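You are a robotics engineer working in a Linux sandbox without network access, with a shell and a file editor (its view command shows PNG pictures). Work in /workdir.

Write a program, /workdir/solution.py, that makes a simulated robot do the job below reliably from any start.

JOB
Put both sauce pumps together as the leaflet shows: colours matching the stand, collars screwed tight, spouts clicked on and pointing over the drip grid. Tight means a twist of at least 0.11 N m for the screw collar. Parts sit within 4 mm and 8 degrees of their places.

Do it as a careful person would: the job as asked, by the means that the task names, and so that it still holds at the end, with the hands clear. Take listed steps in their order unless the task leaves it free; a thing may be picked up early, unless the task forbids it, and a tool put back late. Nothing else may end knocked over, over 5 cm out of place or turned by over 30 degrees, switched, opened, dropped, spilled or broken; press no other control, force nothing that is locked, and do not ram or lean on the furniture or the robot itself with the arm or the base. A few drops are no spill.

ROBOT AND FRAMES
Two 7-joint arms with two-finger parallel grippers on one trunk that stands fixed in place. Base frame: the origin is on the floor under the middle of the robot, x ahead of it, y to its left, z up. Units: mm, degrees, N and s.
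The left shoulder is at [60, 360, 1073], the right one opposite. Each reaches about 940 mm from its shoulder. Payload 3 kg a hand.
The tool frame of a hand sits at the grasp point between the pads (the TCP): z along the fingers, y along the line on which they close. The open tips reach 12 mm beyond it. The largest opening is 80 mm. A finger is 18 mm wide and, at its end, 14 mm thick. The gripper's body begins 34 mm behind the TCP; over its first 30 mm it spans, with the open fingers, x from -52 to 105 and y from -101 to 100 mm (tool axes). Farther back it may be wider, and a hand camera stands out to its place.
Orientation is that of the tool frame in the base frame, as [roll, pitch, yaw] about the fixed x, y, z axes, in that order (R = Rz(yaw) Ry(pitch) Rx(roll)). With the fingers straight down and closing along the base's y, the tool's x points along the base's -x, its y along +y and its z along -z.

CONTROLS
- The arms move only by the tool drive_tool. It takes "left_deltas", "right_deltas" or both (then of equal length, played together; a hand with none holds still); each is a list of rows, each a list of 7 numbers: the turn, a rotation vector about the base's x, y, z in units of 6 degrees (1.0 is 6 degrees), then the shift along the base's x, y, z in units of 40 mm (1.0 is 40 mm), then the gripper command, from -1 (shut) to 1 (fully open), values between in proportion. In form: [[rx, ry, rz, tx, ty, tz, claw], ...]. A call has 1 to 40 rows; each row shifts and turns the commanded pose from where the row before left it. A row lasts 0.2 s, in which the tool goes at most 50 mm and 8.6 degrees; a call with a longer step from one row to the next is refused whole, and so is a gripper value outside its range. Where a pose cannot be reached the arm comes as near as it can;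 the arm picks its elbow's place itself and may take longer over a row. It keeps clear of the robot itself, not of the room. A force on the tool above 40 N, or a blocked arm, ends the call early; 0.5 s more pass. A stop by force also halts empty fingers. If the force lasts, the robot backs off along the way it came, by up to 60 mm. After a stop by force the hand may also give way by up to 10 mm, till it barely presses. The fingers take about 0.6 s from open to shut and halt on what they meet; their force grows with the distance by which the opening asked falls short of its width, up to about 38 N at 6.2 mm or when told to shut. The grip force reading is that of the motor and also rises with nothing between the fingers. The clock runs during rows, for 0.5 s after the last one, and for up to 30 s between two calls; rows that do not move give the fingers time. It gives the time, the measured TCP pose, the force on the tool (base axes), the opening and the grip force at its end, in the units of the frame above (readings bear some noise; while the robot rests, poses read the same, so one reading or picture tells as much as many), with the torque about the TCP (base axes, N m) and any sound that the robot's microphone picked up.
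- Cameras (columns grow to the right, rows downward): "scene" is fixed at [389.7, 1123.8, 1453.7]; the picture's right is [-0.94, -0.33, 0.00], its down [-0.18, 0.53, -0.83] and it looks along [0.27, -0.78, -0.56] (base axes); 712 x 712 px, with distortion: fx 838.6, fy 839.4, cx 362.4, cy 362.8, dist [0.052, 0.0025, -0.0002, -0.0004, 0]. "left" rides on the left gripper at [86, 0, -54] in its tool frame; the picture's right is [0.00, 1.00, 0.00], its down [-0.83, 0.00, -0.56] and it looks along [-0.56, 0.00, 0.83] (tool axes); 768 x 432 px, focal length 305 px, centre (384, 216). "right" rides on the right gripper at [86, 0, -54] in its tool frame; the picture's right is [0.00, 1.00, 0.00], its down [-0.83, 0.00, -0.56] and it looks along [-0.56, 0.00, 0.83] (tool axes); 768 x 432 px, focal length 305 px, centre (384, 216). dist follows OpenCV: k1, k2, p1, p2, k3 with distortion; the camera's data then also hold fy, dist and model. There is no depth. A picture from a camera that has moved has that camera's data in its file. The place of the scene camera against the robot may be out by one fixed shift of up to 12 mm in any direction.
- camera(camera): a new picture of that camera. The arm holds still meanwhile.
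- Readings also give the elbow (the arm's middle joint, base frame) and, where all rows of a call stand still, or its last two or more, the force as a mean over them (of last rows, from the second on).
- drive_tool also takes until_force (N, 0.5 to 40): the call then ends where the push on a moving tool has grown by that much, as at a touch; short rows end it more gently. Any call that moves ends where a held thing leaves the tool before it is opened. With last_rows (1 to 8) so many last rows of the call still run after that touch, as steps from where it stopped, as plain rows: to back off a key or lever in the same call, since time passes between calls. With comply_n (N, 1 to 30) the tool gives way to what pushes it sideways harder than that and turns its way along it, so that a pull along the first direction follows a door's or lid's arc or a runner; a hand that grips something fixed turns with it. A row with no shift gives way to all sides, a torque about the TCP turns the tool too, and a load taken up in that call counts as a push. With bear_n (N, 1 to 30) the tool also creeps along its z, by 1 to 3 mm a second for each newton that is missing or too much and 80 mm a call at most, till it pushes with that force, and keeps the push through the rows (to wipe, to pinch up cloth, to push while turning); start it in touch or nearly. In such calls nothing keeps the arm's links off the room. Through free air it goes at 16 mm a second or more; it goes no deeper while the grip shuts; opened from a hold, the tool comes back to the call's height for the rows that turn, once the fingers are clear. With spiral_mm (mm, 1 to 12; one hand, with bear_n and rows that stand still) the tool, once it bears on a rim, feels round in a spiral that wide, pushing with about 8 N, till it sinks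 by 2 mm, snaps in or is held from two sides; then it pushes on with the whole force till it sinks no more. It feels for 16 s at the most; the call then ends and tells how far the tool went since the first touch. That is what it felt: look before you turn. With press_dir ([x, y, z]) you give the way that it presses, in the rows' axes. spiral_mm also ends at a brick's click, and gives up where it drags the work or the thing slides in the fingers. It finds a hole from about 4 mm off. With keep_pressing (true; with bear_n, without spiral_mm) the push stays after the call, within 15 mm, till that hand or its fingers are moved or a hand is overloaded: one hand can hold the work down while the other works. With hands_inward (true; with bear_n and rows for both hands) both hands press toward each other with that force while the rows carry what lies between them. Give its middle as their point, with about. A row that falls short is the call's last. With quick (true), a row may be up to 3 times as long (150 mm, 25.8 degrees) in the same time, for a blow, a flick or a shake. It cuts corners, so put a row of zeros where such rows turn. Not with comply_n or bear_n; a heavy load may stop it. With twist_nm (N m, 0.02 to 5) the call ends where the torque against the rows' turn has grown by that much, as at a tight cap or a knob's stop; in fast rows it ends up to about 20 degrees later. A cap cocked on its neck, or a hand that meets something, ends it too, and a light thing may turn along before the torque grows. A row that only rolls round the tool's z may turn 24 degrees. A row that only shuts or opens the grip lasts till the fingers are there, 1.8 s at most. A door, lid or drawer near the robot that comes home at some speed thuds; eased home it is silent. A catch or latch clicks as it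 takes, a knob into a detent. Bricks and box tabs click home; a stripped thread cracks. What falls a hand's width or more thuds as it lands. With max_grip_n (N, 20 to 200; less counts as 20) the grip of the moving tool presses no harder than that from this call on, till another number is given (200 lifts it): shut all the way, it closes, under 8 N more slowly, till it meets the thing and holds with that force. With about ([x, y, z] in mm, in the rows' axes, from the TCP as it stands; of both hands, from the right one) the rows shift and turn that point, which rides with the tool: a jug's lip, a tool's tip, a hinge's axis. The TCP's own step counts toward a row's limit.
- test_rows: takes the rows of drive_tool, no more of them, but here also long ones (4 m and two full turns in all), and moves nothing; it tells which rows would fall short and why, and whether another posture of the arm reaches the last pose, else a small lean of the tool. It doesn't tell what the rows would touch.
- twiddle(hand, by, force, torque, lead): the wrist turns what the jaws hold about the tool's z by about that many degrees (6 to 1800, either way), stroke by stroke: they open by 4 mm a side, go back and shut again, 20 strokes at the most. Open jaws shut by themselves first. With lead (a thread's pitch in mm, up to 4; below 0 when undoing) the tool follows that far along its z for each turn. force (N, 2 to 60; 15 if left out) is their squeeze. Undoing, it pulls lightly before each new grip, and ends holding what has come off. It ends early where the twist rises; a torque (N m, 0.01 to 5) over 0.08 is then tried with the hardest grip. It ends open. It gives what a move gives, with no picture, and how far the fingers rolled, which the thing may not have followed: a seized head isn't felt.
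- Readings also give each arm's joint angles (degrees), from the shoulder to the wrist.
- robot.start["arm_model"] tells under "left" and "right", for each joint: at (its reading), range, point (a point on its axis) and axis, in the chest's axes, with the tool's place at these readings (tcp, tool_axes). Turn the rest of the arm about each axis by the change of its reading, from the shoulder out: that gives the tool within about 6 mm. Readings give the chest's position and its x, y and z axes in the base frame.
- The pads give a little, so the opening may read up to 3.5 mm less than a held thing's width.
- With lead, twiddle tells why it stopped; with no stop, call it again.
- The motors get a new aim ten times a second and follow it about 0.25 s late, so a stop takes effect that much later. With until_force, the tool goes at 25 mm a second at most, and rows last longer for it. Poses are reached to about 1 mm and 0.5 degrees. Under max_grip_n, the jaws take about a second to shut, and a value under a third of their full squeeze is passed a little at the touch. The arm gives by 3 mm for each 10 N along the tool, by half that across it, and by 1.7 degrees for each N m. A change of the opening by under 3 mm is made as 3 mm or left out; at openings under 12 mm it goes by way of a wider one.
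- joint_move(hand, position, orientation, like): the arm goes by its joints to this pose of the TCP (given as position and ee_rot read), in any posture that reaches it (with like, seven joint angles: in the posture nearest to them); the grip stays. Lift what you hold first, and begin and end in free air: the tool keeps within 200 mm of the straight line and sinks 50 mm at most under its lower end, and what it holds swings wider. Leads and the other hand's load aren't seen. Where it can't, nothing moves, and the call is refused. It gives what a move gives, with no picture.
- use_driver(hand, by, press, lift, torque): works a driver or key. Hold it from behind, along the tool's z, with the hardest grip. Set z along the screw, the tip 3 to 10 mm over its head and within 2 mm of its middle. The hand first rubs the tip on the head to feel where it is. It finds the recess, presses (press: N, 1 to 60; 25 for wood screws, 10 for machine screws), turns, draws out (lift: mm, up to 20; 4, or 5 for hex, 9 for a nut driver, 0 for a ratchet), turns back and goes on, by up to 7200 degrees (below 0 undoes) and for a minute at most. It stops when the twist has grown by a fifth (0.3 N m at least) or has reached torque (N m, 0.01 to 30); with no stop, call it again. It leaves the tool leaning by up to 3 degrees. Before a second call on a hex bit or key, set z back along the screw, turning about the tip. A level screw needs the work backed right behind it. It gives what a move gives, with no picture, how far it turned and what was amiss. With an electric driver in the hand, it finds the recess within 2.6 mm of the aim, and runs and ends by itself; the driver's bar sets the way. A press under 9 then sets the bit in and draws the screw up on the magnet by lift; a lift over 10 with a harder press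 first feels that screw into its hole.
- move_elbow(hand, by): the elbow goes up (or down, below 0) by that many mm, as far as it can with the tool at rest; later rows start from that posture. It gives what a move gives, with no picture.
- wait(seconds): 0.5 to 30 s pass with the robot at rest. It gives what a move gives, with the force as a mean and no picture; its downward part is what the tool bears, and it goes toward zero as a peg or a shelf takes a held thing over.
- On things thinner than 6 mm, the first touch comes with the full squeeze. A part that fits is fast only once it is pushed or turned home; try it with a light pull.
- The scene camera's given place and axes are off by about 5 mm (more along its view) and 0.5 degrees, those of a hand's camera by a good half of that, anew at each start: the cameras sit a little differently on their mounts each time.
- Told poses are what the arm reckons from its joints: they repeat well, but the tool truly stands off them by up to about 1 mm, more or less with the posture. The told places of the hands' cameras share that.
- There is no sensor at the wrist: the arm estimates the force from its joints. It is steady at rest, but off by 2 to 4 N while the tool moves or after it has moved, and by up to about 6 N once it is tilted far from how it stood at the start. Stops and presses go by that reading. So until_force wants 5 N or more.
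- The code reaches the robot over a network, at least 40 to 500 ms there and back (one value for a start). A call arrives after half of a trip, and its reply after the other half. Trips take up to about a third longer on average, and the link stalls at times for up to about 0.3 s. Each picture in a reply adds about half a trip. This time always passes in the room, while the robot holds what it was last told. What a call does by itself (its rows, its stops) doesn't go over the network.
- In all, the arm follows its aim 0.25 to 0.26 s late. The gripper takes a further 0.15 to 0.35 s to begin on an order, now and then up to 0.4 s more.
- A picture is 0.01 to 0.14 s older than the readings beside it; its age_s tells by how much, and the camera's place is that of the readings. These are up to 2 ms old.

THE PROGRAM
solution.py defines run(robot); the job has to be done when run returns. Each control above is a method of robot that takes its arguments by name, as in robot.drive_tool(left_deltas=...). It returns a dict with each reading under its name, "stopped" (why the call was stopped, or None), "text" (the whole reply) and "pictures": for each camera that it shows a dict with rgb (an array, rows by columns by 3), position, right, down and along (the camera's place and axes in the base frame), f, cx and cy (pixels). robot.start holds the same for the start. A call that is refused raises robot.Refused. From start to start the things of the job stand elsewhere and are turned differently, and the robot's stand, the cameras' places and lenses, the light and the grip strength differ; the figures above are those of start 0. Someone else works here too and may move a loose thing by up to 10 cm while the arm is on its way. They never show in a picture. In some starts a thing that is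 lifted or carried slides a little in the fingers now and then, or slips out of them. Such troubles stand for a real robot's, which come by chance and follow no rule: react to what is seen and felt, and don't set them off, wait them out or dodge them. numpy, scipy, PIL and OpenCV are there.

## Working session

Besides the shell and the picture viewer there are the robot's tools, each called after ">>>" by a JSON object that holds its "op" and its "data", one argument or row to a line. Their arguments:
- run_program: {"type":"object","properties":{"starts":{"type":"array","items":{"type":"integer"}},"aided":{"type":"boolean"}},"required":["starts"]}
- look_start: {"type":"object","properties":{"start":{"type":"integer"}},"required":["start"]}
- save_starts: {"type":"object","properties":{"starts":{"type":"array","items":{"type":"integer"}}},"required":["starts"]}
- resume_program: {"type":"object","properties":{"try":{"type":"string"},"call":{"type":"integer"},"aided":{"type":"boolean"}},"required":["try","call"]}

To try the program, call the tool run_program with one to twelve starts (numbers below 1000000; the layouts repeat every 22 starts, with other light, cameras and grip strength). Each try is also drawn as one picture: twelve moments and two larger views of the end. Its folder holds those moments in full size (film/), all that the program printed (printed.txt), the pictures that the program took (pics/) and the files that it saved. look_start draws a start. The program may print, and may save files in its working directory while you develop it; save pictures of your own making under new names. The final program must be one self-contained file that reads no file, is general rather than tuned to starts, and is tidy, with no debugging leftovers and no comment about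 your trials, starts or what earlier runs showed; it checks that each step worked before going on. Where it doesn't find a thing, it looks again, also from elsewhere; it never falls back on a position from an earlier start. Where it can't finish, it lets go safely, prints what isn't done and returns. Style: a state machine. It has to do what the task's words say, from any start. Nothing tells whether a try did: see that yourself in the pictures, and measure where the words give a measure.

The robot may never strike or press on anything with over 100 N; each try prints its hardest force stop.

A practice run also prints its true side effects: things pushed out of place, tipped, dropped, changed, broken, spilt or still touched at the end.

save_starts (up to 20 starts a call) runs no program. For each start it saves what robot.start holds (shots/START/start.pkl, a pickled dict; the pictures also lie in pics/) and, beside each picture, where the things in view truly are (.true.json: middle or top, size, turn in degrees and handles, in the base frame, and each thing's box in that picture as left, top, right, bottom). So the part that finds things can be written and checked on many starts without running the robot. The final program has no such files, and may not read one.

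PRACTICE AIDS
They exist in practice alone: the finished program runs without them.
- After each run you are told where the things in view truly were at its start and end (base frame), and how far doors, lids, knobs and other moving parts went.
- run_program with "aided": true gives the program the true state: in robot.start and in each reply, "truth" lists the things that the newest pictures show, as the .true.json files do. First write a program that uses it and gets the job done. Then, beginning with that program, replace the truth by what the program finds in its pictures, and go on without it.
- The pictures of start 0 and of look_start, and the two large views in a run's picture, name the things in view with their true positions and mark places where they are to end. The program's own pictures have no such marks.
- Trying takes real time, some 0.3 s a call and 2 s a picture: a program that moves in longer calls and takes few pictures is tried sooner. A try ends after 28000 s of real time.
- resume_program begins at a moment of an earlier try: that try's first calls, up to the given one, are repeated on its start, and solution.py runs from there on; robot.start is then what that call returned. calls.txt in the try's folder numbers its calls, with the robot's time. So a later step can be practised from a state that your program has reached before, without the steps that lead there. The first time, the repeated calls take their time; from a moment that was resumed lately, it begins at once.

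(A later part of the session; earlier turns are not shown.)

```bash
cd /workdir && cat src/i_scene.py src/j_arm.py
```

```text
# --------------------------------------------------------------------------
# What the robot knows of the table
# --------------------------------------------------------------------------

PUMP_NAMES = ("sesame oil", "soy sauce")
PLUNGER_LEANS = [turn(lean, 1) for lean in grid(*[np.arange(-6, 6.1, 1.5)] * 2, [0]) if np.linalg.norm(lean) < 6.4]
SEARCH_RANGE = 180
LEAST_SUPPORT_AND_LIKENESS = {BARRELS: (0.5, 0.12), BALLS: (0.33, 0.42), SPRINGS: (0.58, 0.27), PLUNGERS: (0.58, 0.08)}
BORE_SHADES = {BALLS: (48, 4, 0.42), SPRINGS: (85, 6, 0.56)}


class Part(Thing):
    def __init__(self, kind, pose):
        super().__init__(kind.shape, pose)
        self.kind = kind
        self.fast = False

    def taking_cost(self, obstacles):
        holds = Holds(self.kind, self.kind.grips, self.pose, Surroundings(obstacles))
        return (holds.best + [grip.cost for grip in self.kind.grips]).min()

    def settle(self, ground):
        """Sets a part that all but stands upright on the ground exactly so; tells whether it did."""
        up = Z if self.pose.axis[2] > 0 or self.kind is BALLS else -Z
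        pose = self.pose.turned(align(self.pose.axis, up), self.middle)
        corners = pose(self.shape.corners)
        height = corners[:, 2].min() - np.median(ground.under(corners))
        if self.kind is BALLS:
            self.pose = pose
        if np.radians(angle_between(self.pose.axis, up)) * self.shape.radius < 2 and abs(height) < 2.5:
            self.pose = pose.shifted(-height * Z)
            return True
        return False


class Load:
    """A part between the fingers. Its slides are followed against the last picture that showed it well."""

    def __init__(self, part, grip, tool):
        held = tool.inverse() @ part.pose
        pinch = held @ grip.pose
        self.part, self.planned = part, grip
        self.held = self.seen = held.turned(align(pinch.R[:, 1], Y), pinch.p).shifted(-pinch.p[1] * Y)
        self.reference, self.support = None, 0.0

    @property
    def grip(self):
        return self.planned._replace(pose=self.held.inverse())

    def follow(self, view, others):
        shape, pose, closing = self.part.shape, view.tool @ self.seen, view.tool.R[:, 1]
        pivot = Pose(pose.local(view.tool.p) * Z, turn(Z, heading(closing @ pose.R) - 90))
        now = edge_support(Thing(shape, pose), [view], others) or 0
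        if self.reference is None:
            self.refer_to(view, best_fit(shape, [pose], (1, 0.7, 1, 0.5, 1.5, 1), pivot, [view], others))
        elif now < 0.8 * self.support:
            down, widest = unit(closing[2] * closing - Z), 40 if now < self.support / 2 else 8
            fits = [best_fit(shape, [pose.turned(turn(closing, angle), pose(pivot.p)).shifted(drop * down)
                                     for angle, drop in grid(angles, drops)], spread, pivot, [view], others)
                    for angles, drops, spread in (([0], range(15), (0.5, 0.3, 1, 0.3, 0.5, 2)),
                                                  (range(-widest, widest + 1, 2), [0], (0.7, 0.3, 0.7, 0.3, 2, 2)),
                                                  (range(-8, 9, 2), range(0, 15, 2), (1, 0.3, 2, 0.3, 3, 2)))]
            best = fits[np.argmax([each.support - 0.04 * i for i, each in enumerate(fits)])]
            moved = view.tool.inverse() @ best.pose
            earlier = edge_support(Thing(shape, self.reference.tool @ moved), [self.reference], []) or 0
            log("follow", self.support, now, earlier, [round(each.support, 2) for each in fits], best.middle - pose(shape.middle), rotation_vector(best.pose.R @ pose.R.T))
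            if best.support > max(now + 0.15, earlier + 0.15, 0.85 * self.support, 0.5):
                log("SLID")
                self.held = moved @ self.seen.inverse() @ self.held
                self.refer_to(view, best)

    def refer_to(self, view, thing):
        self.reference, self.seen, self.support = view, view.tool.inverse() @ thing.pose, thing.support


class Pump:
    def __init__(self, stand, x):
        self.stand, self.x = stand, x
        self.parts = {}

    def shown(self):
        return [part for part in self.parts.values() if not part.kind.hidden]

    def seat(self, height):
        """The upright pose at this height on the pump's axis, as its barrel, its jar or its pocket gives it."""
        pocket = self.stand.pose @ Pose((self.x, POCKET_Y, height))
        for part in [self.parts[kind] for kind in (BARRELS, *JARS) if kind in self.parts][:1]:
            yaw = wrap(2 * heading(part.pose.R[:, 0] @ pocket.R)) / 2
            return Pose((*top_of(part)[:2], pocket.p[2]), turn(Z, yaw) @ pocket.R)
        return pocket

    def mouth(self, height):
        """Like the seat, but above the plunger's stem once that stands there, since it may lean."""
        seat = self.seat(height)
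        if PLUNGERS in self.parts:
            seat.p[:2] = top_of(self.parts[PLUNGERS])[:2]
        return seat

    def way_in(self, kind):
        """The way of a part's foot from just over the mouth till it is let go or must have touched."""
        depth = kind.entry - kind.release
        if PLUNGERS in self.parts:
            return [self.mouth(kind.entry + 3).p, self.mouth(kind.entry - 0.45 * depth).p,
                    self.seat(kind.entry - 0.85 * depth).p, self.seat(kind.release - 5).p]
        return [self.seat(kind.entry + 3).p, self.seat(kind.release - (0 if kind.hidden else 5)).p]

    def leaning_plunger(self, views, others):
        """The plunger as it leans in the barrel, where it has play till the collar is on."""
        seat, pivot = self.seat(PLUNGERS.home), Pose(8 * Z)
        return best_fit(PLUNGER, [seat.turned(lean, seat(pivot.p)) for lean in PLUNGER_LEANS],
                        (0.5, 0.5, 0.3, 2, 2, 0.01), pivot, views, others)

    def shows_in_bore(self, kind, view):
        """Whether the bore's middle is as light, against its wall, as it is with the ball or the spring in it."""
        def brightness(height, radii):
            points = np.vstack([circle(height * Z, Z, radius, 0.7)[:, :3] for radius in radii])
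            return np.exp(2 * np.log(view.read(view.tones, view.project(self.parts[BARRELS].pose(points))).mean(1)).mean())

        height, radius, least = BORE_SHADES[kind]
        shade = brightness(height, range(1, radius + 1)) / brightness(92, [9.7])
        log("bore", kind.name, shade, view)
        return shade > least

    def height_of(self, part):
        return part.pose.p[2] - self.stand.pose.p[2]

    def spout_error(self, spout):
        """By how many degrees the spout has to be turned to point over the drip grid."""
        return wrap(heading(self.stand.pose.R[:, 0]) - heading(spout.pose.R[:, 0]))


def top_of(part):
    return part.pose(part.shape.corners[:, 2].max() * Z)


class Scene:
    def __init__(self):
        self.table = self.stand = None
        self.racks, self.leaflets, self.pumps, self.loose = [], [], [], []

    def assembly(self):
        """The stand and the parts that show on it."""
        return [self.stand] + [part for pump in self.pumps for part in pump.shown()] if self.stand else []

    def things(self, without=None):
        return [thing for thing in self.racks + self.leaflets + self.assembly() + self.loose if thing is not without]

    def forget(self, part):
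        self.loose = [other for other in self.loose if other is not part]
        for pump in self.pumps:
            pump.parts = {kind: other for kind, other in pump.parts.items() if other is not part}

    def ground(self):
        return Relief(self.racks + self.assembly())

    def bounds(self):
        return self.table.min(0)[:2], self.table.max(0)[:2]

    def furnish(self, views):
        """Finds the table, the racks, the stand and the leaflet, and calibrates the cameras on them."""
        self.table = find_table(open_colours(views, []))
        if self.table is None:
            raise Setback("the table is not to be seen")
        pictures = open_colours(views, [], self.table)
        corrections = list({view.mount: None for view in views}) + [view.drift for view in views]
        for _ in range(3):
            racks = [find_rack(pictures, RACK_LOOK, place)
                     for place in likely_places(RACK_LOOK, pictures, *self.bounds(), 2)]
            stands = [recognise(STAND_LOOK, place, pictures, racks, Relief([]))
                      for place in likely_places(STAND_LOOK, pictures, *self.bounds(), 3)]
            found = racks + sorted(stands, key=Thing.merit)[-1:]
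            fit([Freedom([thing], LEVEL) for thing in found], views, found, (8, 5, 3, 2), corrections)
            log("furniture", [round(edge_support(thing, views, found) or 0, 2) for thing in found], [c.pose.p for c in corrections[:2]])
            if len(found) == 3 and min(edge_support(thing, views, found) or 0 for thing in found) > 0.55:
                break
        else:
            raise Setback("the racks and the stand are not clearly seen")
        self.racks, self.stand = racks, found[-1]
        self.leaflets = list(filter(None, [find_leaflet(open_colours(views, [self.stand]))]))
        self.pumps = [Pump(self.stand, x) for x in span(POCKET_X)]

    def refine(self, part, views):
        """Fits a loose part to close views; tells whether the last view bears it out."""
        things, ground = self.things(), self.ground()
        if part.kind is BALLS:
            middle, contrast = ball_blob(open_colours(views[-1:], self.things(without=part)[len(self.racks):]), part.middle)
            part.pose = part.pose.shifted(middle - part.middle)
            log("   ->", part, contrast, views[-1])
            return contrast > 0.12
        if not part.settle(ground):
            fit([Freedom([part], (3, 3, 1, 3, 3, 4))], views, things, (8, 5, 3, 2))
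        if part.settle(ground):
            fit([Freedom([part], LEVEL)], views, things, (8, 5, 3, 2))
        support = edge_support(part, views[-1:], things)
        log("   ->", part, support, likeness_of(part.kind.look, part.pose, open_colours(views[-1:], [])), views[-1])
        return support is None or support > 0.45

    def track(self, views, carried=()):
        """Fits the stand, then what has play on it, to close views; tells whether they bear it out."""
        things, assembly = self.things() + list(carried), self.assembly()
        poses = [thing.pose for thing in assembly]
        freedom = Freedom(assembly, (3, 3, 0.7, 0.001, 0.001, 1.5))
        freedom.move(np.array([0, 0, TABLE - self.stand.pose.p[2], 0, 0, 0]))
        fit([freedom], views, things, (8, 5, 3, 2))
        support = edge_support(self.stand, views, things)
        log("track", self.stand.pose.p, heading(self.stand.pose.R[:, 0]), support)
        if support is not None and support < 0.35:
            for thing, pose in zip(assembly, poses):
                thing.pose = pose
            return False
        for pump in self.pumps:
            if pump.shown():
                fit([Freedom(pump.shown(), (0.7, 0.7, 0.01, 0.001, 0.001, 1))], views, things, (3, 2))
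            if PLUNGERS in pump.parts and COLLARS not in pump.parts:
                self.track_plunger(pump, views, things)
        return True

    @staticmethod
    def track_plunger(pump, views, things):
        plunger = pump.parts[PLUNGERS]
        others = [thing for thing in things if thing is not plunger]
        tip = top_of(plunger) + circle(0 * Z, Z, 5, 3)[:, :3]
        if any(view.visible(tip, others).all() for view in views):
            leaning = pump.leaning_plunger(views, others)
            log("lean", top_of(leaning) - top_of(plunger), leaning.support, edge_support(plunger, views, others))
            if leaning.support > max(edge_support(plunger, views, others) or 0, 0.45) + 0.05:
                plunger.pose = leaning.pose

    def seated(self, part, pump, views):
        """Fits a part on its pump to close views; tells whether it sits in its place."""
        kind, things = part.kind, self.things(without=part)
        trials = [Thing(kind.shape, part.pose.shifted((height - pump.height_of(part)) * Z))
                  for height in np.arange(kind.home, kind.release + 4, 4)]
        for trial in trials:
            fit([Freedom([trial], (1.5, 1.5, 1.5, 2, 2, 4))], views, things, (8, 5, 3, 2))
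            trial.support = edge_support(trial, views, things) or 0
        best = pump.leaning_plunger(views, things) if kind is PLUNGERS else max(trials, key=Thing.merit)
        pocket = self.stand.pose.local(best.pose.p) - (pump.x, POCKET_Y, 0)
        log("inspect", Part(kind, best.pose), best.support, pocket, pump.spout_error(best), *views)
        if best.support < 0.5 or np.linalg.norm(pocket[:2]) > 5 or not kind.home - 3 < pocket[2] < kind.release + 3:
            return False
        part.pose = best.pose
        return True

    def find_stand(self, views):
        """Finds the stand anew, with all that is on it; tells whether it did."""
        pictures = open_colours(views, self.leaflets, self.table)
        stands = [recognise(STAND_LOOK, place, pictures, self.racks, Relief([]))
                  for place in likely_places(STAND_LOOK, pictures, *self.bounds(), 3)]
        for stand in sorted(stands, key=Thing.merit)[-1:]:
            motion = stand.pose @ self.stand.pose.inverse()
            for thing in self.assembly():
                thing.pose = motion @ thing.pose
        return self.track(views)

    def foreseen(self, kind):
        """The parts that will stand on the pumps when the kind's turn comes."""
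        return [Part(each, pump.seat(each.release)) for step in LEAFLET_STEPS[:kind.step]
                for each, pump in zip(step, self.pumps)]

    def plan(self, part, pump, shunned=(), fitting=True):
        kind, things = part.kind, self.things(without=part)
        now = Surroundings(things)
        later = now if fitting else Surroundings(things + self.foreseen(kind))
        setting = now, pump.seat(kind.release), later, self.table, shunned, fitting
        plan = plan_transfer(part, kind.grips, *setting)
        if np.isfinite(plan.cost):
            return plan
        return plan_transfer(part, kind.grips + best_rough_grips(part, now, shunned), *setting)

    def plan_aside(self, part, shunned=()):
        pump = self.pumps[LEAFLET_STEPS[part.kind.step].index(part.kind)]
        return self.plan(part, pump, shunned, fitting=False)

    def next_transfer(self, parts, pump, shunned):
        """Frees what the pumps would hem in; else brings one of the parts on; else clears what blocks them."""
        early = [part for part in self.loose if parts[0].kind in JARS and part.kind not in JARS and self.hemmed_in(part)]
        for plans in ((self.plan_aside(part, shunned) for part in early),
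                      (self.plan(part, pump, shunned) for part in parts),
                      (self.plan_aside(other, shunned) for part in parts for other in self.blockers(part))):
            possible = [plan for plan in plans if np.isfinite(plan.cost)]
            if possible:
                return min(possible, key=lambda plan: plan.cost)
        return None

    def hemmed_in(self, part):
        """Whether the part will be much harder to take once the pumps have grown to its step."""
        staying = self.racks + [self.stand] + [other for other in self.loose
                                               if other is not part and other.kind.step >= part.kind.step]
        return part.taking_cost(staying + self.foreseen(part.kind)) > part.taking_cost(staying) + STOPOVER_COST

    def blockers(self, part):
        """The loose parts without any one of which the part could be taken."""
        things = self.things(without=part)
        if np.isfinite(part.taking_cost(things)):
            return []
        return [other for other in self.loose if 0 < np.linalg.norm(other.middle - part.middle) < 200
                and np.isfinite(part.taking_cost([thing for thing in things if thing is not other]))]

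    def missing(self, kind):
        """How many parts of the kind are neither fitted nor known to lie on the table."""
        needed = sum(kind is each and kind not in pump.parts
                     for step in LEAFLET_STEPS for each, pump in zip(step, self.pumps))
        return needed - sum(part.kind is kind for part in self.loose)

    def find(self, kind, views, near=None):
        """Looks for the kind's missing parts, all over the table or near a place; gives the doubtful places."""
        ground, (low, high), doubtful = self.ground(), self.bounds(), []
        if near is not None:
            middle = np.clip(near[:2], low, high)
            low, high = np.maximum(low, middle - SEARCH_RANGE), np.minimum(high, middle + SEARCH_RANGE)
        recogniser = recognise_ball if kind is BALLS else recognise
        for _ in range(3):
            if not self.missing(kind):
                break
            pictures = open_colours(views, self.leaflets + self.assembly() + self.loose, self.table)
            places = likely_places(kind.look, pictures, low, high, self.missing(kind) + (6 if kind is BALLS else 2))
            found, doubtful = [recogniser(kind.look, place, pictures, self.things(), ground) for place in places], []
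            for thing in sorted(found, key=Thing.merit, reverse=True):
                if any(np.linalg.norm(thing.middle - part.middle) < 0.7 * kind.shape.radius
                       for part in self.loose if part.kind is kind):
                    continue
                if self.missing(kind) and convincing(kind, thing):
                    self.loose.append(Part(kind, thing.pose))
                    self.loose[-1].settle(ground)
                    log("found", self.loose[-1], thing.support, thing.likeness)
                elif self.missing(kind) and thing.support > 0.15:
                    doubtful.append(thing.middle)
                    log("hint", kind.name, thing.middle, thing.support, thing.likeness)
        return doubtful[:self.missing(kind) + 1]


def convincing(kind, thing):
    support, likeness = LEAST_SUPPORT_AND_LIKENESS.get(kind, (0.55, 0.17))
    return thing.support >= support and thing.likeness >= likeness


# --------------------------------------------------------------------------
# One arm with its gripper and camera
# --------------------------------------------------------------------------

TOUCH_FORCE = 6
PARKING = {"left": Pose((430, 650, 1030), turn(Z, 30) @ DOWN), "right": Pose((430, -650, 1030), turn(Z, -30) @ DOWN)}


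class Arm:
    def __init__(self, robot, hand):
        self.robot, self.hand, self.reply = robot, hand, robot.start
        self.camera_in_tool = self.pose.inverse() @ camera_pose(robot.start["pictures"][hand])
        self.mount = Correction([3, 3, 5, 0.3, 0.3, 0.3])
        self.opening, self.load, self.snaps = WIDE_OPEN, None, 0

    def reading(self, name):
        return np.array(self.reply[f"{self.hand}_{name}"], float)

    @property
    def pose(self):
        return Pose(self.reading("position"),
                    Rotation.from_euler("xyz", self.reading("ee_rot"), degrees=True).as_matrix())

    @property
    def joints(self):
        return self.reading("joint angles")

    @property
    def gap(self):
        return float(self.reading("finger_gap"))

    def call(self, control, **arguments):
        """Gives an order; tells whether it ran to its end."""
        try:
            self.reply = control(**arguments)
        except self.robot.Refused as refusal:
            raise Refusal(f"the {self.hand} arm refused an order: {refusal}") from refusal
        self.snaps += "snap" in self.reply["text"]
        return not self.reply["stopped"]

    def look(self):
        picture = self.robot.camera(camera=self.hand)["pictures"][self.hand]
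        return View(picture, self.mount, self.camera_in_tool, self.gap)

    def slide(self, shift, spin=np.zeros(3), step=12, **options):
        count = int(np.clip(np.ceil(max(np.linalg.norm(shift) / step, np.linalg.norm(spin) / 4)), 1, 40))
        row = np.r_[spin / count / 6, shift / count / 40, self.opening / 40 - 1].tolist()
        return self.call(self.robot.drive_tool, **{f"{self.hand}_deltas": [row] * count}, **options)

    def move(self, target, **options):
        start = self.pose
        return self.slide(target.p - start.p, rotation_vector(target.R @ start.R.T), **options)

    def approach(self, target):
        """Moves slowly, stopping at a touch; tells whether the target was reached."""
        for _ in range(2):
            self.move(target, step=5, until_force=TOUCH_FORCE)
            log("  approach", self.pose.p - target.p, self.reading("contact_force"), self.reply["stopped"])
            if np.linalg.norm(self.pose.p - target.p) < 2:
                return True
        return False

    def lower(self, shifts):
        """Goes down by the shifts in turn. One touch may be a graze; the second ends the way."""
        touches = 0
        for shift in shifts:
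            while touches < 2:
                height = self.pose.p[2]
                if self.slide(shift, step=4, until_force=TOUCH_FORCE):
                    break
                log("  touch", self.pose.p, self.reading("contact_force"))
                touches += 1
                shift = shift * max(1 - (self.pose.p[2] - height) / shift[2], 0.1)

    def grip(self, opening, force=25):
        self.opening = min(opening, WIDE_OPEN)
        self.slide(np.zeros(3), max_grip_n=force)

    def twiddle(self, degrees, torque, pitch):
        """Turns what lies between the fingers; tells whether the twist rose to the torque."""
        self.call(self.robot.twiddle, hand=self.hand, by=degrees, force=20, torque=torque,
                  lead=float(np.sign(degrees)) * pitch)
        return "torque asked" in self.reply["text"]

    def within_reach(self, pose):
        """The pose, drawn toward the shoulder as far as it takes, and the joint angles for it."""
        inward = unit((SHOULDERS[self.hand] - pose.p) * (1, 1, 0))
        for pull in range(0, 200, 10):
            joints = posture(self.hand, pose.shifted(pull * inward))
            if joints is not None:
                return pose.shifted(pull * inward), joints
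        raise Setback(f"the {self.hand} arm does not reach that far")

    def swing(self, goal, splits=3):
        """Goes to the joint angles, in shorter legs where the arm refuses the whole way."""
        _, _, _, (place,), (rotation,) = forward(self.hand, goal[None])
        angles = Rotation.from_matrix(rotation).as_euler("xyz", degrees=True)
        try:
            return self.call(self.robot.joint_move, hand=self.hand, position=place.tolist(),
                             orientation=angles.tolist(), like=goal.tolist())
        except Refusal:
            log("  refused", splits, self.joints, goal)
            if not splits:
                raise
        return self.swing((self.joints + goal) / 2, splits - 1) and self.swing(goal, splits - 1)

    def travel(self, target, surroundings):
        """Goes to the target over the top of all things."""
        carried = [self.load.held(self.load.part.shape.corners)] if self.load else []
        points = np.vstack([finger_points(self.gap), PALM] + carried)
        level, arrived = CRUISE, True
        for _ in range(6):
            lows = [pose(points)[:, 2].min() for pose in (self.pose, target)]
            if lows[0] < level - 5:
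                arrived = self.move(self.within_reach(self.pose.shifted((level - lows[0]) * Z))[0], step=20)
            end, joints = self.within_reach(target.shifted(max(level - lows[1], 0) * Z))
            room = surroundings.path_room(self.hand, self.joints, joints, points)
            if room > 10 or not arrived:
                break
            level = max(level, min(lows)) + 16 - room
        else:
            raise Setback(f"the {self.hand} arm finds no free way")
        arrived = arrived and self.swing(joints)
        log("  travel", self.hand, end.p, level, self.joints, np.abs(self.joints - joints).max(), self.reply["stopped"])
        if arrived and np.linalg.norm(self.pose.p - target.p) > 4:
            arrived = self.move(target)
        if not arrived:
            raise Setback(f"the {self.hand} arm was stopped on its way")

    def park(self, surroundings):
        if np.linalg.norm(self.pose.p - PARKING[self.hand].p) > 20:
            self.travel(PARKING[self.hand], surroundings)
```

```bash
cd /workdir && cat src/k_job.py; cat dev.py build.py; cat tmp/ov.py tmp/ed.py tmp/lg.sh tmp/crop.py
```

```text
# --------------------------------------------------------------------------
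# The job, as a state machine: each state is a method that returns the next
# --------------------------------------------------------------------------

SURVEY_HEIGHT = TABLE + 260
SURVEY = {"right": [(620, 100, 0), (620, -100, 0), (620, -300, 0), (770, -250, 0), (740, 0, 0), (700, 80, -90),
                    (750, -100, -90), (750, -290, 90), (740, -60, 90), (760, -120, 180)],
          "left": [(620, 700, 0), (770, 620, 0), (770, 380, 0), (620, 480, 0), (620, 240, 0), (750, 320, 90),
                   (720, 90, 90), (760, 330, -90), (750, 700, -90), (790, 500, 180), (790, 230, 180)]}
BACK_OFF, EMPTY_GAP = 25, 3
AIM_OFFSETS = ((0, 0), (0, 0), (1.6, 0), (-1.6, 0), (0, 1.6), (0, -1.6))
TIGHTENING_HEIGHT, THREAD_PITCH, TIGHTENING_TORQUE = 138, 3, 0.2
TIGHTENING_TURNS = (360, 360, 360, 120, 120, 120, 120, 120)
CLICK_FORCES = (27, 34)
MOST_SETBACKS = 14


def backed_off(tool):
    return tool.shifted(-BACK_OFF * tool.axis)


class Job:
    def __init__(self, robot):
        self.arms = {hand: Arm(robot, hand) for hand in HANDS}
        self.arm = self.arms["left"]
        self.scene = Scene()
        self.steps = [(kind, index) for step in LEAFLET_STEPS for index, kind in enumerate(step)] + [(SPOUTS[0], 0)]
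        self.hints, self.stand_lost = {}, False
        self.transfer = None
        self.shunned, self.counts = [], collections.Counter()

    def run(self):
        state = self.survey
        while state:
            log("STATE", state.__name__, self.steps[0][0].name if self.steps else "")
            try:
                state = state()
            except Setback as setback:
                print("Setback:", setback)
                log("SETBACK", setback)
                self.counts["setbacks"] += 1
                state = self.recover if self.counts["setbacks"] <= MOST_SETBACKS else self.give_up

    # ----- looking

    @property
    def kind(self):
        return self.steps[0][0]

    @property
    def pump(self):
        return self.scene.pumps[self.steps[0][1]]

    def surroundings(self, without=None):
        return Surroundings(self.scene.things(without))

    def use(self, hand):
        """Makes the hand the working one, with the other out of its way."""
        if self.arm.hand != hand:
            self.arm.park(self.surroundings())
        self.arm = self.arms[hand]

    def views_from(self, poses):
        surroundings, views = self.surroundings(), []
        for pose in poses:
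            self.arm.travel(pose, surroundings)
            if self.arm.opening < WIDE_OPEN and not self.arm.load:
                self.arm.grip(WIDE_OPEN)
            views.append(self.arm.look())
        return views

    def sweep(self):
        """Pictures of the whole table, from stations that shift a little after each setback."""
        views = []
        shift = RANDOM.uniform(-30, 10, 3) * min(self.counts["setbacks"], 1)
        for hand, stations in SURVEY.items():
            self.use(hand)
            views += self.views_from(Pose(shift + (x, y, SURVEY_HEIGHT), turn(Z, yaw) @ DOWN) for x, y, yaw in stations)
        return views

    def look_at(self, target, distance, count, overhead=False):
        if not self.arm.load:
            self.use(nearest_hand(target))
        poses = viewpoints(self.arm, target, distance, count, self.surroundings(), overhead)
        return self.views_from(poses)

    def search_near(self, kind, places):
        for place in places:
            if self.scene.missing(kind):
                self.scene.find(kind, self.look_at(np.append(place[:2], MAT), 290, 4), place)

    def watch_stand(self, views):
        if not self.scene.track(views, [self.arm.load.part] if self.arm.load else []):
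            self.stand_lost = True
            raise Setback("the stand is no longer where it was")

    def lose(self, part, reason, *places):
        """Forgets where a part is, so that it will be sought near the places and its last one."""
        self.scene.forget(part)
        self.hints[part.kind] = [*places, part.middle]
        raise Setback(f"the {part.kind.name} {reason}")

    def doubt(self, part):
        self.counts["doubts"] = (self.counts["doubts"] + 1) % 3
        if not self.counts["doubts"]:
            self.lose(part, "is not in its place")
        raise Setback(f"the {part.kind.name} is not clearly seen in its place")

    # ----- holding

    def grasp(self, part, grip, tool, opening):
        """Comes down on a part, correcting the aim by two pictures, and closes the fingers on it."""
        arm, surroundings = self.arm, self.surroundings(without=part)

        def aim():
            if not self.scene.refine(part, views):
                self.lose(part, "is no longer where it was")
            return surroundings.lifted(part.pose @ grip.pose, opening, grip.slack)

        part.pose = tool @ grip.pose.inverse()
        views = self.views_from([tool.shifted(hover_rise(part.kind, part.pose) * Z)])
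        tool, arm.opening = aim(), opening
        arm.move(backed_off(tool).shifted(22 * Z))
        views.append(arm.look())
        tool = aim()
        if not (arm.approach(backed_off(tool)) and arm.approach(tool.shifted(-6 * tool.axis)) and arm.approach(tool)):
            self.miss(part, opening, "could not be reached")
        arm.grip(0, 200 if part.kind in (COLLARS, *SPOUTS) else 25)
        log("closed", arm.gap, grip.width)
        if arm.gap < EMPTY_GAP or not (grip.rough or -4.5 < arm.gap - grip.width < 2.5):
            self.miss(part, opening, "was not gripped as planned")
        self.scene.forget(part)
        arm.load = Load(part, grip, arm.pose)

    def miss(self, part, opening, reason):
        self.shunned.append((self.arm.hand, self.arm.pose.R))
        self.withdraw(opening)
        self.lose(part, reason)

    def withdraw(self, opening):
        self.arm.grip(max(opening, self.arm.gap + 6))
        self.arm.load = None
        self.arm.move(backed_off(self.arm.pose), step=6)
        self.arm.slide(25 * Z)

    def feel_load(self):
        """Checks by the fingers' gap that the part is still held. One lost over its pump may have fallen into place."""
        arm, load, part = self.arm, self.arm.load, self.arm.load.part
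        last, part.pose = part.middle, arm.pose @ load.held
        if abs(arm.gap - load.planned.width) > 5:
            load.planned = load.planned._replace(rough=True)
        if arm.gap < EMPTY_GAP:
            arm.load = None
            if part.kind is self.kind and np.linalg.norm((last - self.pump.seat(0).p)[:2]) < 20:
                part.pose = self.upright(part.pose, self.pump.seat(part.kind.release))
                self.pump.parts[part.kind] = part
                raise Setback(f"the {part.kind.name} slipped out of the fingers over its pump")
            legs = round(np.linalg.norm((part.middle - last)[:2]) / 200)
            self.lose(part, "slipped out of the fingers", *np.linspace(last, part.middle, legs + 1)[:-1])

    def see_load(self):
        """Takes a picture and follows in it how the part sits between the fingers."""
        self.feel_load()
        load, view = self.arm.load, self.arm.look()
        if not (load.planned.rough or load.part.kind is BALLS):
            load.follow(view, self.scene.things())
        load.part.pose = view.tool @ load.held
        log("load", load.part, view.gap, view)
        return view

    def upright(self, pose, target):
        """The pose at the target's place that stands upright and fits the pump, and is nearest to the given one."""
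        rotation = align(pose.axis, Z) @ pose.R
        if self.kind.period:
            fold = 360 / self.kind.period
            rotation = turn(Z, wrap(fold * (heading(target.R[:, 0]) - heading(rotation[:, 0]))) / fold) @ rotation
        return Pose(target.p, rotation)

    def click_on(self, spout):
        """Presses the held spout down till its catch snaps, and takes the push off again."""
        arm, start = self.arm, self.arm.pose
        for force in CLICK_FORCES:
            if not arm.snaps:
                arm.slide(-22 * Z, step=2, until_force=force)
                log("pressed", force, arm.pose.p - start.p, arm.reading("contact_force"), arm.snaps, arm.reply["stopped"])
                arm.move(start.shifted(-1.0 * Z), step=3)
        spout.fast = arm.snaps > 0

    # ----- states

    def survey(self):
        views = self.sweep()
        self.scene.furnish(views)
        for kind in SEARCH_ORDER:
            doubtful = self.scene.find(kind, views)
            if self.scene.missing(kind):
                self.hints[kind] = doubtful
        return self.choose

    def search(self):
        """Seeks missing parts near the likely places, else over the whole table."""
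        kind, places = self.hints.popitem()
        self.search_near(kind, places)
        if self.scene.missing(kind):
            self.counts["setbacks"] += 2
            self.search_near(kind, self.scene.find(kind, self.sweep()))
        return self.choose

    def seek_stand(self):
        if not self.scene.find_stand(self.look_at(self.scene.stand.middle, 340, 4)):
            raise Setback("the stand is not to be seen")
        self.stand_lost = False
        return self.recover

    def choose(self):
        scene = self.scene
        if self.hints:
            return self.search
        if not self.steps:
            return self.finish
        if self.kind in self.pump.parts:
            return self.inspect_bore if self.kind.hidden else self.inspect
        parts = [part for part in scene.loose if part.kind is self.kind]
        if not parts:
            self.hints[self.kind] = []
            raise Setback(f"no {self.kind.name} is to be found")
        self.transfer = scene.next_transfer(parts, self.pump, self.shunned)
        if self.transfer is None:
            self.lose(parts[0], "can't be taken where it lies")
        log("plan", self.transfer.part, self.transfer.hand, self.transfer.cost, self.transfer.grip.pose.p, angle_between(-self.transfer.grip.pose.axis, Z), angle_between(-self.transfer.tool.axis, Z), self.transfer.grip.rough and "ROUGH", self.transfer.opening, self.transfer.stopover and self.transfer.stopover.p)
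        return self.pick

    def pick(self):
        _, part, hand, grip, tool, opening, stopover = self.transfer
        self.use(hand)
        self.grasp(part, grip, tool, opening)
        self.see_load()
        rise = hover_rise(part.kind, part.pose)
        for shift, step in ((12, 6), (rise - 12, 18)):
            self.arm.slide(shift * Z, step=step)
            self.feel_load()
        return self.put_aside if stopover else self.fit_part

    def put_aside(self):
        arm, load, part, surroundings = self.arm, self.arm.load, self.transfer.part, self.surroundings()
        self.counts["setbacks"] += 0.5
        planned, self.transfer = self.transfer.stopover, self.transfer._replace(stopover=None)
        choices = [planned] if planned else stopovers(part, surroundings, self.scene.table, True)
        holds = min((Holds(part.kind, [load.grip], pose, surroundings) for pose in choices),
                    key=lambda each: each.cost(arm.hand), default=None)
        if holds is None or not np.isfinite(holds.cost(arm.hand)):
            raise Setback(f"the {part.kind.name} can't be put down there")
        tool, opening = holds.choice(arm.hand)
        rest = tool @ load.held
        arm.travel(tool.shifted(hover_rise(part.kind, rest) * Z), surroundings)
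        for height in (30, 6):
            self.see_load()
            if not arm.approach(rest.shifted(height * Z) @ load.held.inverse()):
                break
        else:
            arm.slide(-14 * Z, step=3, until_force=TOUCH_FORCE)
        self.feel_load()
        log("put down", part.pose.p - rest.p, arm.reading("contact_force"), arm.reply["stopped"])
        self.withdraw(opening)
        if load.planned.rough:
            self.hints[part.kind] = [part.middle]
        else:
            part.settle(self.scene.ground())
            self.scene.loose.append(part)
        return self.choose

    def fit_part(self):
        arm, load, part, kind, pump = self.arm, self.arm.load, self.transfer.part, self.kind, self.pump
        surroundings, grip = self.surroundings(), load.grip
        holds = min(seatings(kind, [grip], pump.seat(kind.release), surroundings), key=lambda each: each.cost(arm.hand))
        if grip.rough or not np.isfinite(holds.cost(arm.hand)):
            return self.put_aside
        tool, opening = holds.choice(arm.hand)
        swivel = pump.seat(kind.release).inverse() @ holds.pose
        aside = turn(Z, heading(tool.R[:, 1]) - 90)[:, :2] @ AIM_OFFSETS[self.counts["misses"] % len(AIM_OFFSETS)]
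        arm.travel(tool.shifted(hover_rise(kind, holds.pose) * Z), surroundings)
        for height in (28, 10, 3):
            self.watch_stand([self.see_load()])
            if load.grip.rough or angle_between(grip.pose.axis, load.grip.pose.axis) > 8:
                raise Setback(f"the {kind.name} has turned between the fingers")
            target = pump.mouth(kind.entry + height).shifted(aside) @ swivel
            arm.approach(self.upright(part.pose, target) @ load.held.inverse())
        self.feel_load()
        arm.snaps = 0
        arm.lower(np.diff(pump.way_in(kind), axis=0))
        self.feel_load()
        short = part.pose.p[2] - pump.seat(kind.release).p[2]
        log("inserted", short, arm.reading("contact_force"), arm.reply["stopped"])
        if short > (8 if kind in JARS else 2.5):
            self.counts["misses"] += 1
            arm.slide((kind.entry - kind.release + 30 - short) * Z, step=8)
            raise Setback(f"the {kind.name} did not go in")
        if kind in SPOUTS:
            self.click_on(part)
        self.withdraw(opening)
        pump.parts[kind] = part
        return self.choose

    def inspect_bore(self):
        kind, pump = self.kind, self.pump
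        views = self.look_at(top_of(pump.parts[BARRELS]), 125 + 10 * self.counts["doubts"], 1, overhead=True)
        self.watch_stand(views)
        if not any(pump.shows_in_bore(kind, view) for view in views):
            self.doubt(pump.parts[kind])
        return self.advance

    def inspect(self):
        kind, pump = self.kind, self.pump
        part = pump.parts[kind]
        views = self.look_at(top_of(part), 170, 2 + self.counts["doubts"])
        self.watch_stand(views)
        if not self.scene.seated(part, pump, views):
            self.doubt(part)
        if kind is COLLARS and not (part.fast and pump.height_of(part) < kind.home + 3):
            return self.tighten
        if kind in SPOUTS and (abs(pump.spout_error(part)) > 3.5 or not part.fast and not self.counts["adjustments"]):
            return self.adjust_spout
        return self.advance

    def tighten(self):
        """Screws the collar down till the twist rises; one that has jammed high up is first undone."""
        pump, collar = self.pump, self.pump.parts[COLLARS]
        self.counts["setbacks"] += 2
        self.use(nearest_hand(pump.seat(TIGHTENING_HEIGHT).p))
        arm, tool = self.arm, upright_tool(self.arm.hand, pump.seat(TIGHTENING_HEIGHT).p)
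        self.watch_stand(self.views_from([tool.shifted(-55 * tool.axis)]))
        undoing = int(collar.fast) * (1 + round((COLLARS.release - pump.height_of(collar)) / THREAD_PITCH))
        collar.fast = False
        for degrees in (-360,) * undoing + TIGHTENING_TURNS:
            arm.opening = 52
            place = pump.seat(TIGHTENING_HEIGHT + THREAD_PITCH * abs(degrees) / 360).p
            if not arm.approach(Pose(place, align(arm.pose.axis, tool.axis) @ arm.pose.R)):
                raise Setback("the collar could not be reached")
            collar.fast = arm.twiddle(degrees, TIGHTENING_TORQUE * (1 if degrees > 0 else 2), THREAD_PITCH) and degrees > 0
            log("twiddle", arm.pose.p - place, angle_between(arm.pose.axis, -Z), arm.joints, arm.gap, [line for line in arm.reply["text"].split("\n") if not line.startswith(("left", "right", "chest", "clock"))])
            if collar.fast:
                break
        self.withdraw(52)
        collar.pose, pump.parts[PLUNGERS].pose = pump.seat(COLLARS.home), pump.seat(PLUNGERS.home)
        return self.inspect

    def adjust_spout(self):
        """Takes the spout on its pump again, turns it toward the drip grid and presses it if it has not clicked."""
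        pump, spout = self.pump, self.pump.parts[self.kind]
        self.counts["adjustments"] += 1
        self.counts["setbacks"] += 1
        self.use(nearest_hand(top_of(spout)))
        arm, by = self.arm, float(np.clip(pump.spout_error(spout), -95, 95))
        tool = turning_grip(arm.hand, spout.pose, by)
        self.watch_stand(self.views_from([tool.shifted(-55 * tool.axis)]))
        arm.opening = 46
        if not arm.approach(Pose(spout.pose(SPOUT_GRIP_HEIGHT * Z), tool.R)):
            raise Setback(f"the {self.kind.name} could not be reached")
        arm.grip(0, 200)
        arm.slide(np.zeros(3), -by * arm.pose.axis)
        spout.pose = spout.pose.turned(turn(Z, by), spout.pose.p)
        arm.snaps = int(spout.fast)
        self.click_on(spout)
        self.withdraw(46)
        return self.inspect

    def advance(self):
        self.steps.pop(0)
        self.shunned.clear()
        self.counts.clear()
        return self.choose

    def recover(self):
        if self.arm.load:
            self.feel_load()
        if self.stand_lost:
            return self.seek_stand
        if self.arm.load:
            self.counts["carries"] += 1
            due = self.transfer.part.kind is self.kind and self.counts["carries"] % 4
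            return self.fit_part if due else self.put_aside
        return self.choose if self.scene.stand else self.survey

    def give_up(self):
        try:
            if self.arm.load:
                self.put_aside()
            self.arm.park(self.surroundings())
        except Setback:
            if self.arm.load:
                self.arm.lower([-200 * Z])
                self.withdraw(self.arm.gap + 12)
        print("Not done:", ", ".join(dict.fromkeys(f"{kind.name} ({PUMP_NAMES[index]} pump)" for kind, index in self.steps)))

    def finish(self):
        self.arm.park(self.surroundings())
        print("Both pumps are put together.")


def run(robot):
    Job(robot).run()


# ---- development hooks (not in the final build)
import os, pickle, time, traceback
cv2.setNumThreads(1)
np.set_printoptions(precision=1, suppress=True, linewidth=200)
DEV = dict(job=None, truth=[], n=0, clock=0, pics=0)
_view_init = View.__init__
def _init(self, picture, *a):
    _view_init(self, picture, *a); self.jpg = cv2.imencode('.jpg', picture['rgb'][..., ::-1], [1, 92])[1]; self.number = DEV['pics']; self.truth = DEV['truth']
View.__init__ = _init

def _part(p):
    s = f"{p.kind.name}@{p.middle} T{angle_between(p.pose.axis, Z):.1f}"
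    c = [t for t in DEV['truth'] or [] if p.kind.name in t['name']]
    if c:
        t = min(c, key=lambda t: np.linalg.norm(t['centre'] - p.middle))
        s += f" err{p.middle - t['centre']} T{t['tilt']}"
    return s

def _overlay(v):
    job = DEV['job']; things = job.scene.things()
    held = job.arm.load and job.arm.load.held
    if held: things = things + [job.arm.load.part]
    im = cv2.resize(cv2.imdecode(v.jpg, 1), None, fx=2, fy=2, interpolation=cv2.INTER_CUBIC); c = v.camera
    for t in things:
        e = t.pose(t.shape.outline(t.pose.local(c.p))[:, :3]); e = e[v.visible(e, [o for o in things if o is not t])]
        for u in ((v.pixels(c.local(e)) + .5) * 2).astype(int): cv2.circle(im, (int(u[0]), int(u[1])), 1, (255, 255, 0), -1)
    os.makedirs('ov', exist_ok=True); cv2.imwrite(f'ov/{v.number:03d}.jpg', im, [1, 80])
    pickle.dump(dict(things=[(getattr(getattr(t, 'kind', None), 'name', None) or ('stand' if t.shape is STAND else 'leaflet' if t.shape is LEAFLET else f'rack{RACKS.index(t.shape)}'), t.pose.p, t.pose.R) for t in things],
                     mount=(v.mount.pose.p, v.mount.pose.R), tool=(v.tool.p, v.tool.R), told=(v.told.p, v.told.R), f=v.focus, c=v.centre, gap=v.gap, truth=v.truth, rgb=v.jpg,
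                     held=held and (held.p, held.R), table=job.scene.table), open(f'ov/{v.number:03d}.pkl', 'wb'))
    return f"<{v.number}>"

def log(*args):
    out = []
    for a in args:
        if isinstance(a, Part): out.append(_part(a))
        elif isinstance(a, View): out.append(_overlay(a))
        elif isinstance(a, (float, np.floating)): out.append(f"{a:.2f}")
        else: out.append(str(a))
    with open('log.txt', 'a') as f: f.write(f"{DEV['clock']:.0f} #{DEV['n']} " + ' '.join(out) + '\n')

class _Robot:
    def __init__(self, robot): self._r = robot; self.start = robot.start; self.Refused = robot.Refused
    def __getattr__(self, name):
        def call(**k):
            r = getattr(self._r, name)(**k); DEV['n'] += 1; DEV['clock'] = r.get('clock', DEV['clock'])
            if name == 'camera': DEV['truth'] = r.get('truth'); DEV['pics'] += 1
            for line in r.get('text', '').split('\n'):
                if 'heard' in line: log('   >>', line)
            return r
        return call

def _dropping(job, chance):
    rng, done, pick = np.random.default_rng(int(job.arm.robot.start['left_position'][0] * 10 + job.arm.robot.start['right_position'][1] * 77) % 99991), set(), Job.pick
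    def dropping_pick(self):
        _, part, hand, grip, tool, opening, stopover = self.transfer
        key = len(self.steps)
        if key in done or rng.random() > chance * (0.3 if part.kind in (BALLS, *JARS) else 1): done.add(key); return pick(self)
        done.add(key); self.use(hand); self.grasp(part, grip, tool, opening); arm = self.arm; rise = hover_rise(part.kind, part.pose)
        arm.slide(12 * Z, step=6); self.feel_load()
        if rng.random() < 0.6:
            arm.slide(rng.uniform(0, rise - 40) * Z, step=18); v = 14 * Z
        else:
            arm.slide((rise + 50) * Z, step=18); self.feel_load(); d = (self.pump.seat(0).p - part.middle) * (1, 1, 0); arm.slide(d * rng.uniform(0, 0.6), step=30); v = 10 * unit(d)
        arm.opening = min(grip.width + 25, 80); arm.slide(4 * v, step=np.linalg.norm(v) + .1); arm.slide(60 * Z, step=20); arm.grip(0); log('DROPPED', arm.pose.p); self.feel_load()
        raise Setback('not dropped')
    Job.pick = dropping_pick

def run(robot):
    DEV['job'] = job = Job(_Robot(robot))
    if os.path.exists('/workdir/steps.txt'): job.steps = job.steps[:int(open('/workdir/steps.txt').read())]
    if os.path.exists('/workdir/drops.txt'): _dropping(job, float(open('/workdir/drops.txt').read()))
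    try: job.run()
    except Exception:
        log(traceback.format_exc()); print(traceback.format_exc()[-600:])
    log('cpu', time.process_time())
import glob,sys,re
src=''.join(open(f).read() for f in sorted(glob.glob('/workdir/src/*.py')))
if 'final' in sys.argv:
    src=''.join(l for l in src.splitlines(True) if not re.match(r'\s*log\(',l))
else:
    src="import os; os.environ['OMP_NUM_THREADS']='1'; os.environ['OPENBLAS_NUM_THREADS']='1'\n"+src+open('/workdir/dev.py').read()
compile(src,'solution.py','exec'); open('/workdir/solution.py','w').write(src); print(len(src.splitlines()),'lines')
"""offline access to the overlays' pickles"""
import sys,glob,pickle,re,types,os
os.environ['OMP_NUM_THREADS']='1'; os.environ['OPENBLAS_NUM_THREADS']='1'
src=''.join(open(f).read() for f in sorted(glob.glob('/workdir/src/*.py')))
def log(*a): pass
exec(compile(src,'src','exec'))
np.set_printoptions(precision=1,suppress=True,linewidth=200)
KINDS={k.name:k for k in SEARCH_ORDER}
def load(run,n):
    d=pickle.load(open(f'/workdir/runs/{run}/ov/{int(n):03d}.pkl','rb'))
    rgb=cv2.imdecode(d['rgb'],1)[...,::-1]
    told,tool=Pose(*d['told']),Pose(*d['tool'])
    pic=dict(rgb=rgb,f=d['f'],cx=d['c'][0]+.5,cy=d['c'][1]+.5,position=told.p,right=told.R[:,0],down=told.R[:,1],along=told.R[:,2])
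    m=Correction([3,3,5,.3,.3,.3]); m.pose=Pose(*d['mount'])
    v=View(pic,m,tool.inverse()@told,d['gap']); v.rgb=rgb; v.truth=d['truth']; v.held=d['held'] and Pose(*d['held']); v.table=d['table']
    things=[]
    for name,p,R in d['things']:
        things.append(Part(KINDS[name],Pose(p,R)) if name in KINDS else Thing(dict(stand=STAND,leaflet=LEAFLET,rack0=RACKS[0],rack1=RACKS[1])[name],Pose(p,R)))
    return v,things
def crop(v,point,half=30,size=150,things=(),others=()):
    u=v.project(np.array(point,float)); s=size/(2*half)
    M=np.array([[s,0,size/2-s*u[0]],[0,s,size/2-s*u[1]]],float)
    im=cv2.warpAffine(np.ascontiguousarray(v.rgb[...,::-1]),M,(size,size),flags=cv2.INTER_CUBIC)
    for t,col in zip(things,[(255,255,0),(0,0,255),(0,255,0)]*5):
        e=t.pose(t.shape.outline(t.pose.local(v.camera.p))[:,:3]); e=e[v.visible(e,[o for o in others if o is not t])]
        for q in v.project(e)@M[:,:2].T+M[:,2]: cv2.circle(im,(int(q[0]+.5),int(q[1]+.5)),0,col,-1)
    return im
def sheet(ims,cols,labels=None):
    ims=list(ims)
    for im,l in zip(ims,labels or []): cv2.putText(im,str(l),(2,11),0,0.38,(0,255,255),1)
    while len(ims)%cols: ims.append(ims[0]*0)
    cv2.imwrite('/workdir/tmp/m.png',np.vstack([np.hstack(ims[i:i+cols]) for i in range(0,len(ims),cols)]))
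def lines(pattern,runs):
    for f in sorted(glob.glob(f'/workdir/runs/{runs}/log.txt')):
        for l in open(f):
            if re.search(pattern,l): yield f.split('/')[-2],l,[int(x) for x in re.findall(r'<(\d+)>',l)]
def vec(l,key='@'): return np.array(re.search(re.escape(key)+r'\[([^\]]*)\]',l).group(1).split(),float)
def nearest(things,p,name=None): return min((t for t in things if isinstance(t,Part) and (name is None or t.kind.name==name)),key=lambda t:np.linalg.norm(t.middle-p))
import json
def raw(run,call,gap=80):
    """the view taken by that call"""
    calls=[int(l.split()[0]) for l in open(f'/workdir/runs/{run}/calls.txt') if l.split()[-1]=='camera']
    files=sorted(glob.glob(f'/workdir/runs/{run}/pics/*.png'),key=lambda f:int(os.path.basename(f).split('_')[0]))[3:]
    f=files[calls.index(call)]; hand=f.split('_')[-1][:-4]; pic=json.load(open(f[:-3]+'json')); pic['rgb']=cv2.imread(f)[...,::-1]
    for o in sorted(glob.glob(f'/workdir/runs/{run}/ov/*.pkl')):
        if hand in files[int(os.path.basename(o)[:3])-1]: break
    d=pickle.load(open(o,'rb')); m=Correction([3,3,5,.3,.3,.3]); m.pose=Pose(*d['mount'])
    v=View(pic,m,Pose(*d['tool']).inverse()@Pose(*d['told']),gap); v.rgb=pic['rgb']; return v
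def cams(run,a,b): return [c for c in (int(l.split()[0]) for l in open(f'/workdir/runs/{run}/calls.txt') if l.split()[-1]=='camera') if a<c<=b]
def scene_of(run,n):
    v,things=load(run,n); sc=Scene(); sc.table=v.table
    sc.racks=[t for t in things if t.shape in RACKS]; sc.leaflets=[t for t in things if t.shape is LEAFLET]; sc.stand=[t for t in things if t.shape is STAND][0]
    sc.pumps=[Pump(sc.stand,x) for x in span(POCKET_X)]
    for t in things[:-1] if v.held else things:
        if isinstance(t,Part):
            q=sc.stand.pose.local(t.pose.p); on=[p for p in sc.pumps if np.hypot(q[0]-p.x,q[1]-POCKET_Y)<9]
            if on: on[0].parts[t.kind]=t
            else: sc.loose.append(t)
    return sc
def sub(path, old, new, count=1):
    path='/workdir/'+path
    s=open(path).read()
    assert s.count(old)>=1, (path, old)
    assert count!=1 or s.count(old)==1, (path, old, s.count(old))
    open(path,'w').write(s.replace(old,new))
def between(path, start, end, new):
    path='/workdir/'+path
    s=open(path).read()
    assert s.count(start)==1, (path, start, s.count(start))
    a=s.index(start); b=s.index(end,a+1) if end else len(s)
    open(path,'w').write(s[:a]+new+s[b:])
#!/bin/bash
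# lg.sh run from to
cut -c1-200 /workdir/runs/$1/log.txt | grep -v "${4:-travel\|approach\|STATE\|refine\| aim }" | sed -e 's/stopped in row.*/STOP/' -e 's/  */ /g' -e 's/\[ /[/g' | awk -v a=${2:-0} -v b=${3:-99999} '$1>=a && $1<=b'
import sys,cv2,numpy as np
# crop.py run x0 y0 x1 y1 cols scale ids...   (coordinates in the 1536x864 overlay); id prefixed r = raw
import pickle
run=sys.argv[1]; x0,y0,x1,y1,cols=map(int,sys.argv[2:7]); sc=float(sys.argv[7]); ims=[]
for i in sys.argv[8:]:
    r=run
    if ':' in i: r,i=i.split(':')
    if i[0]=='r':
        im=cv2.resize(cv2.imdecode(pickle.load(open(f'/workdir/runs/{r}/ov/{int(i[1:]):03d}.pkl','rb'))['rgb'],1),None,fx=2,fy=2,interpolation=cv2.INTER_CUBIC)
    else: im=cv2.imread(f'/workdir/runs/{r}/ov/{int(i):03d}.jpg')
    im=cv2.resize(im[y0:y1,x0:x1],None,fx=sc,fy=sc,interpolation=cv2.INTER_AREA if sc<1 else cv2.INTER_CUBIC)
    cv2.putText(im,i,(4,16),0,0.55,(0,255,255),2); ims.append(im)
while len(ims)%cols: ims.append(ims[0]*0)
cv2.imwrite('/workdir/tmp/m.png',np.vstack([np.hstack(ims[i:i+cols]) for i in range(0,len(ims),cols)]))
```

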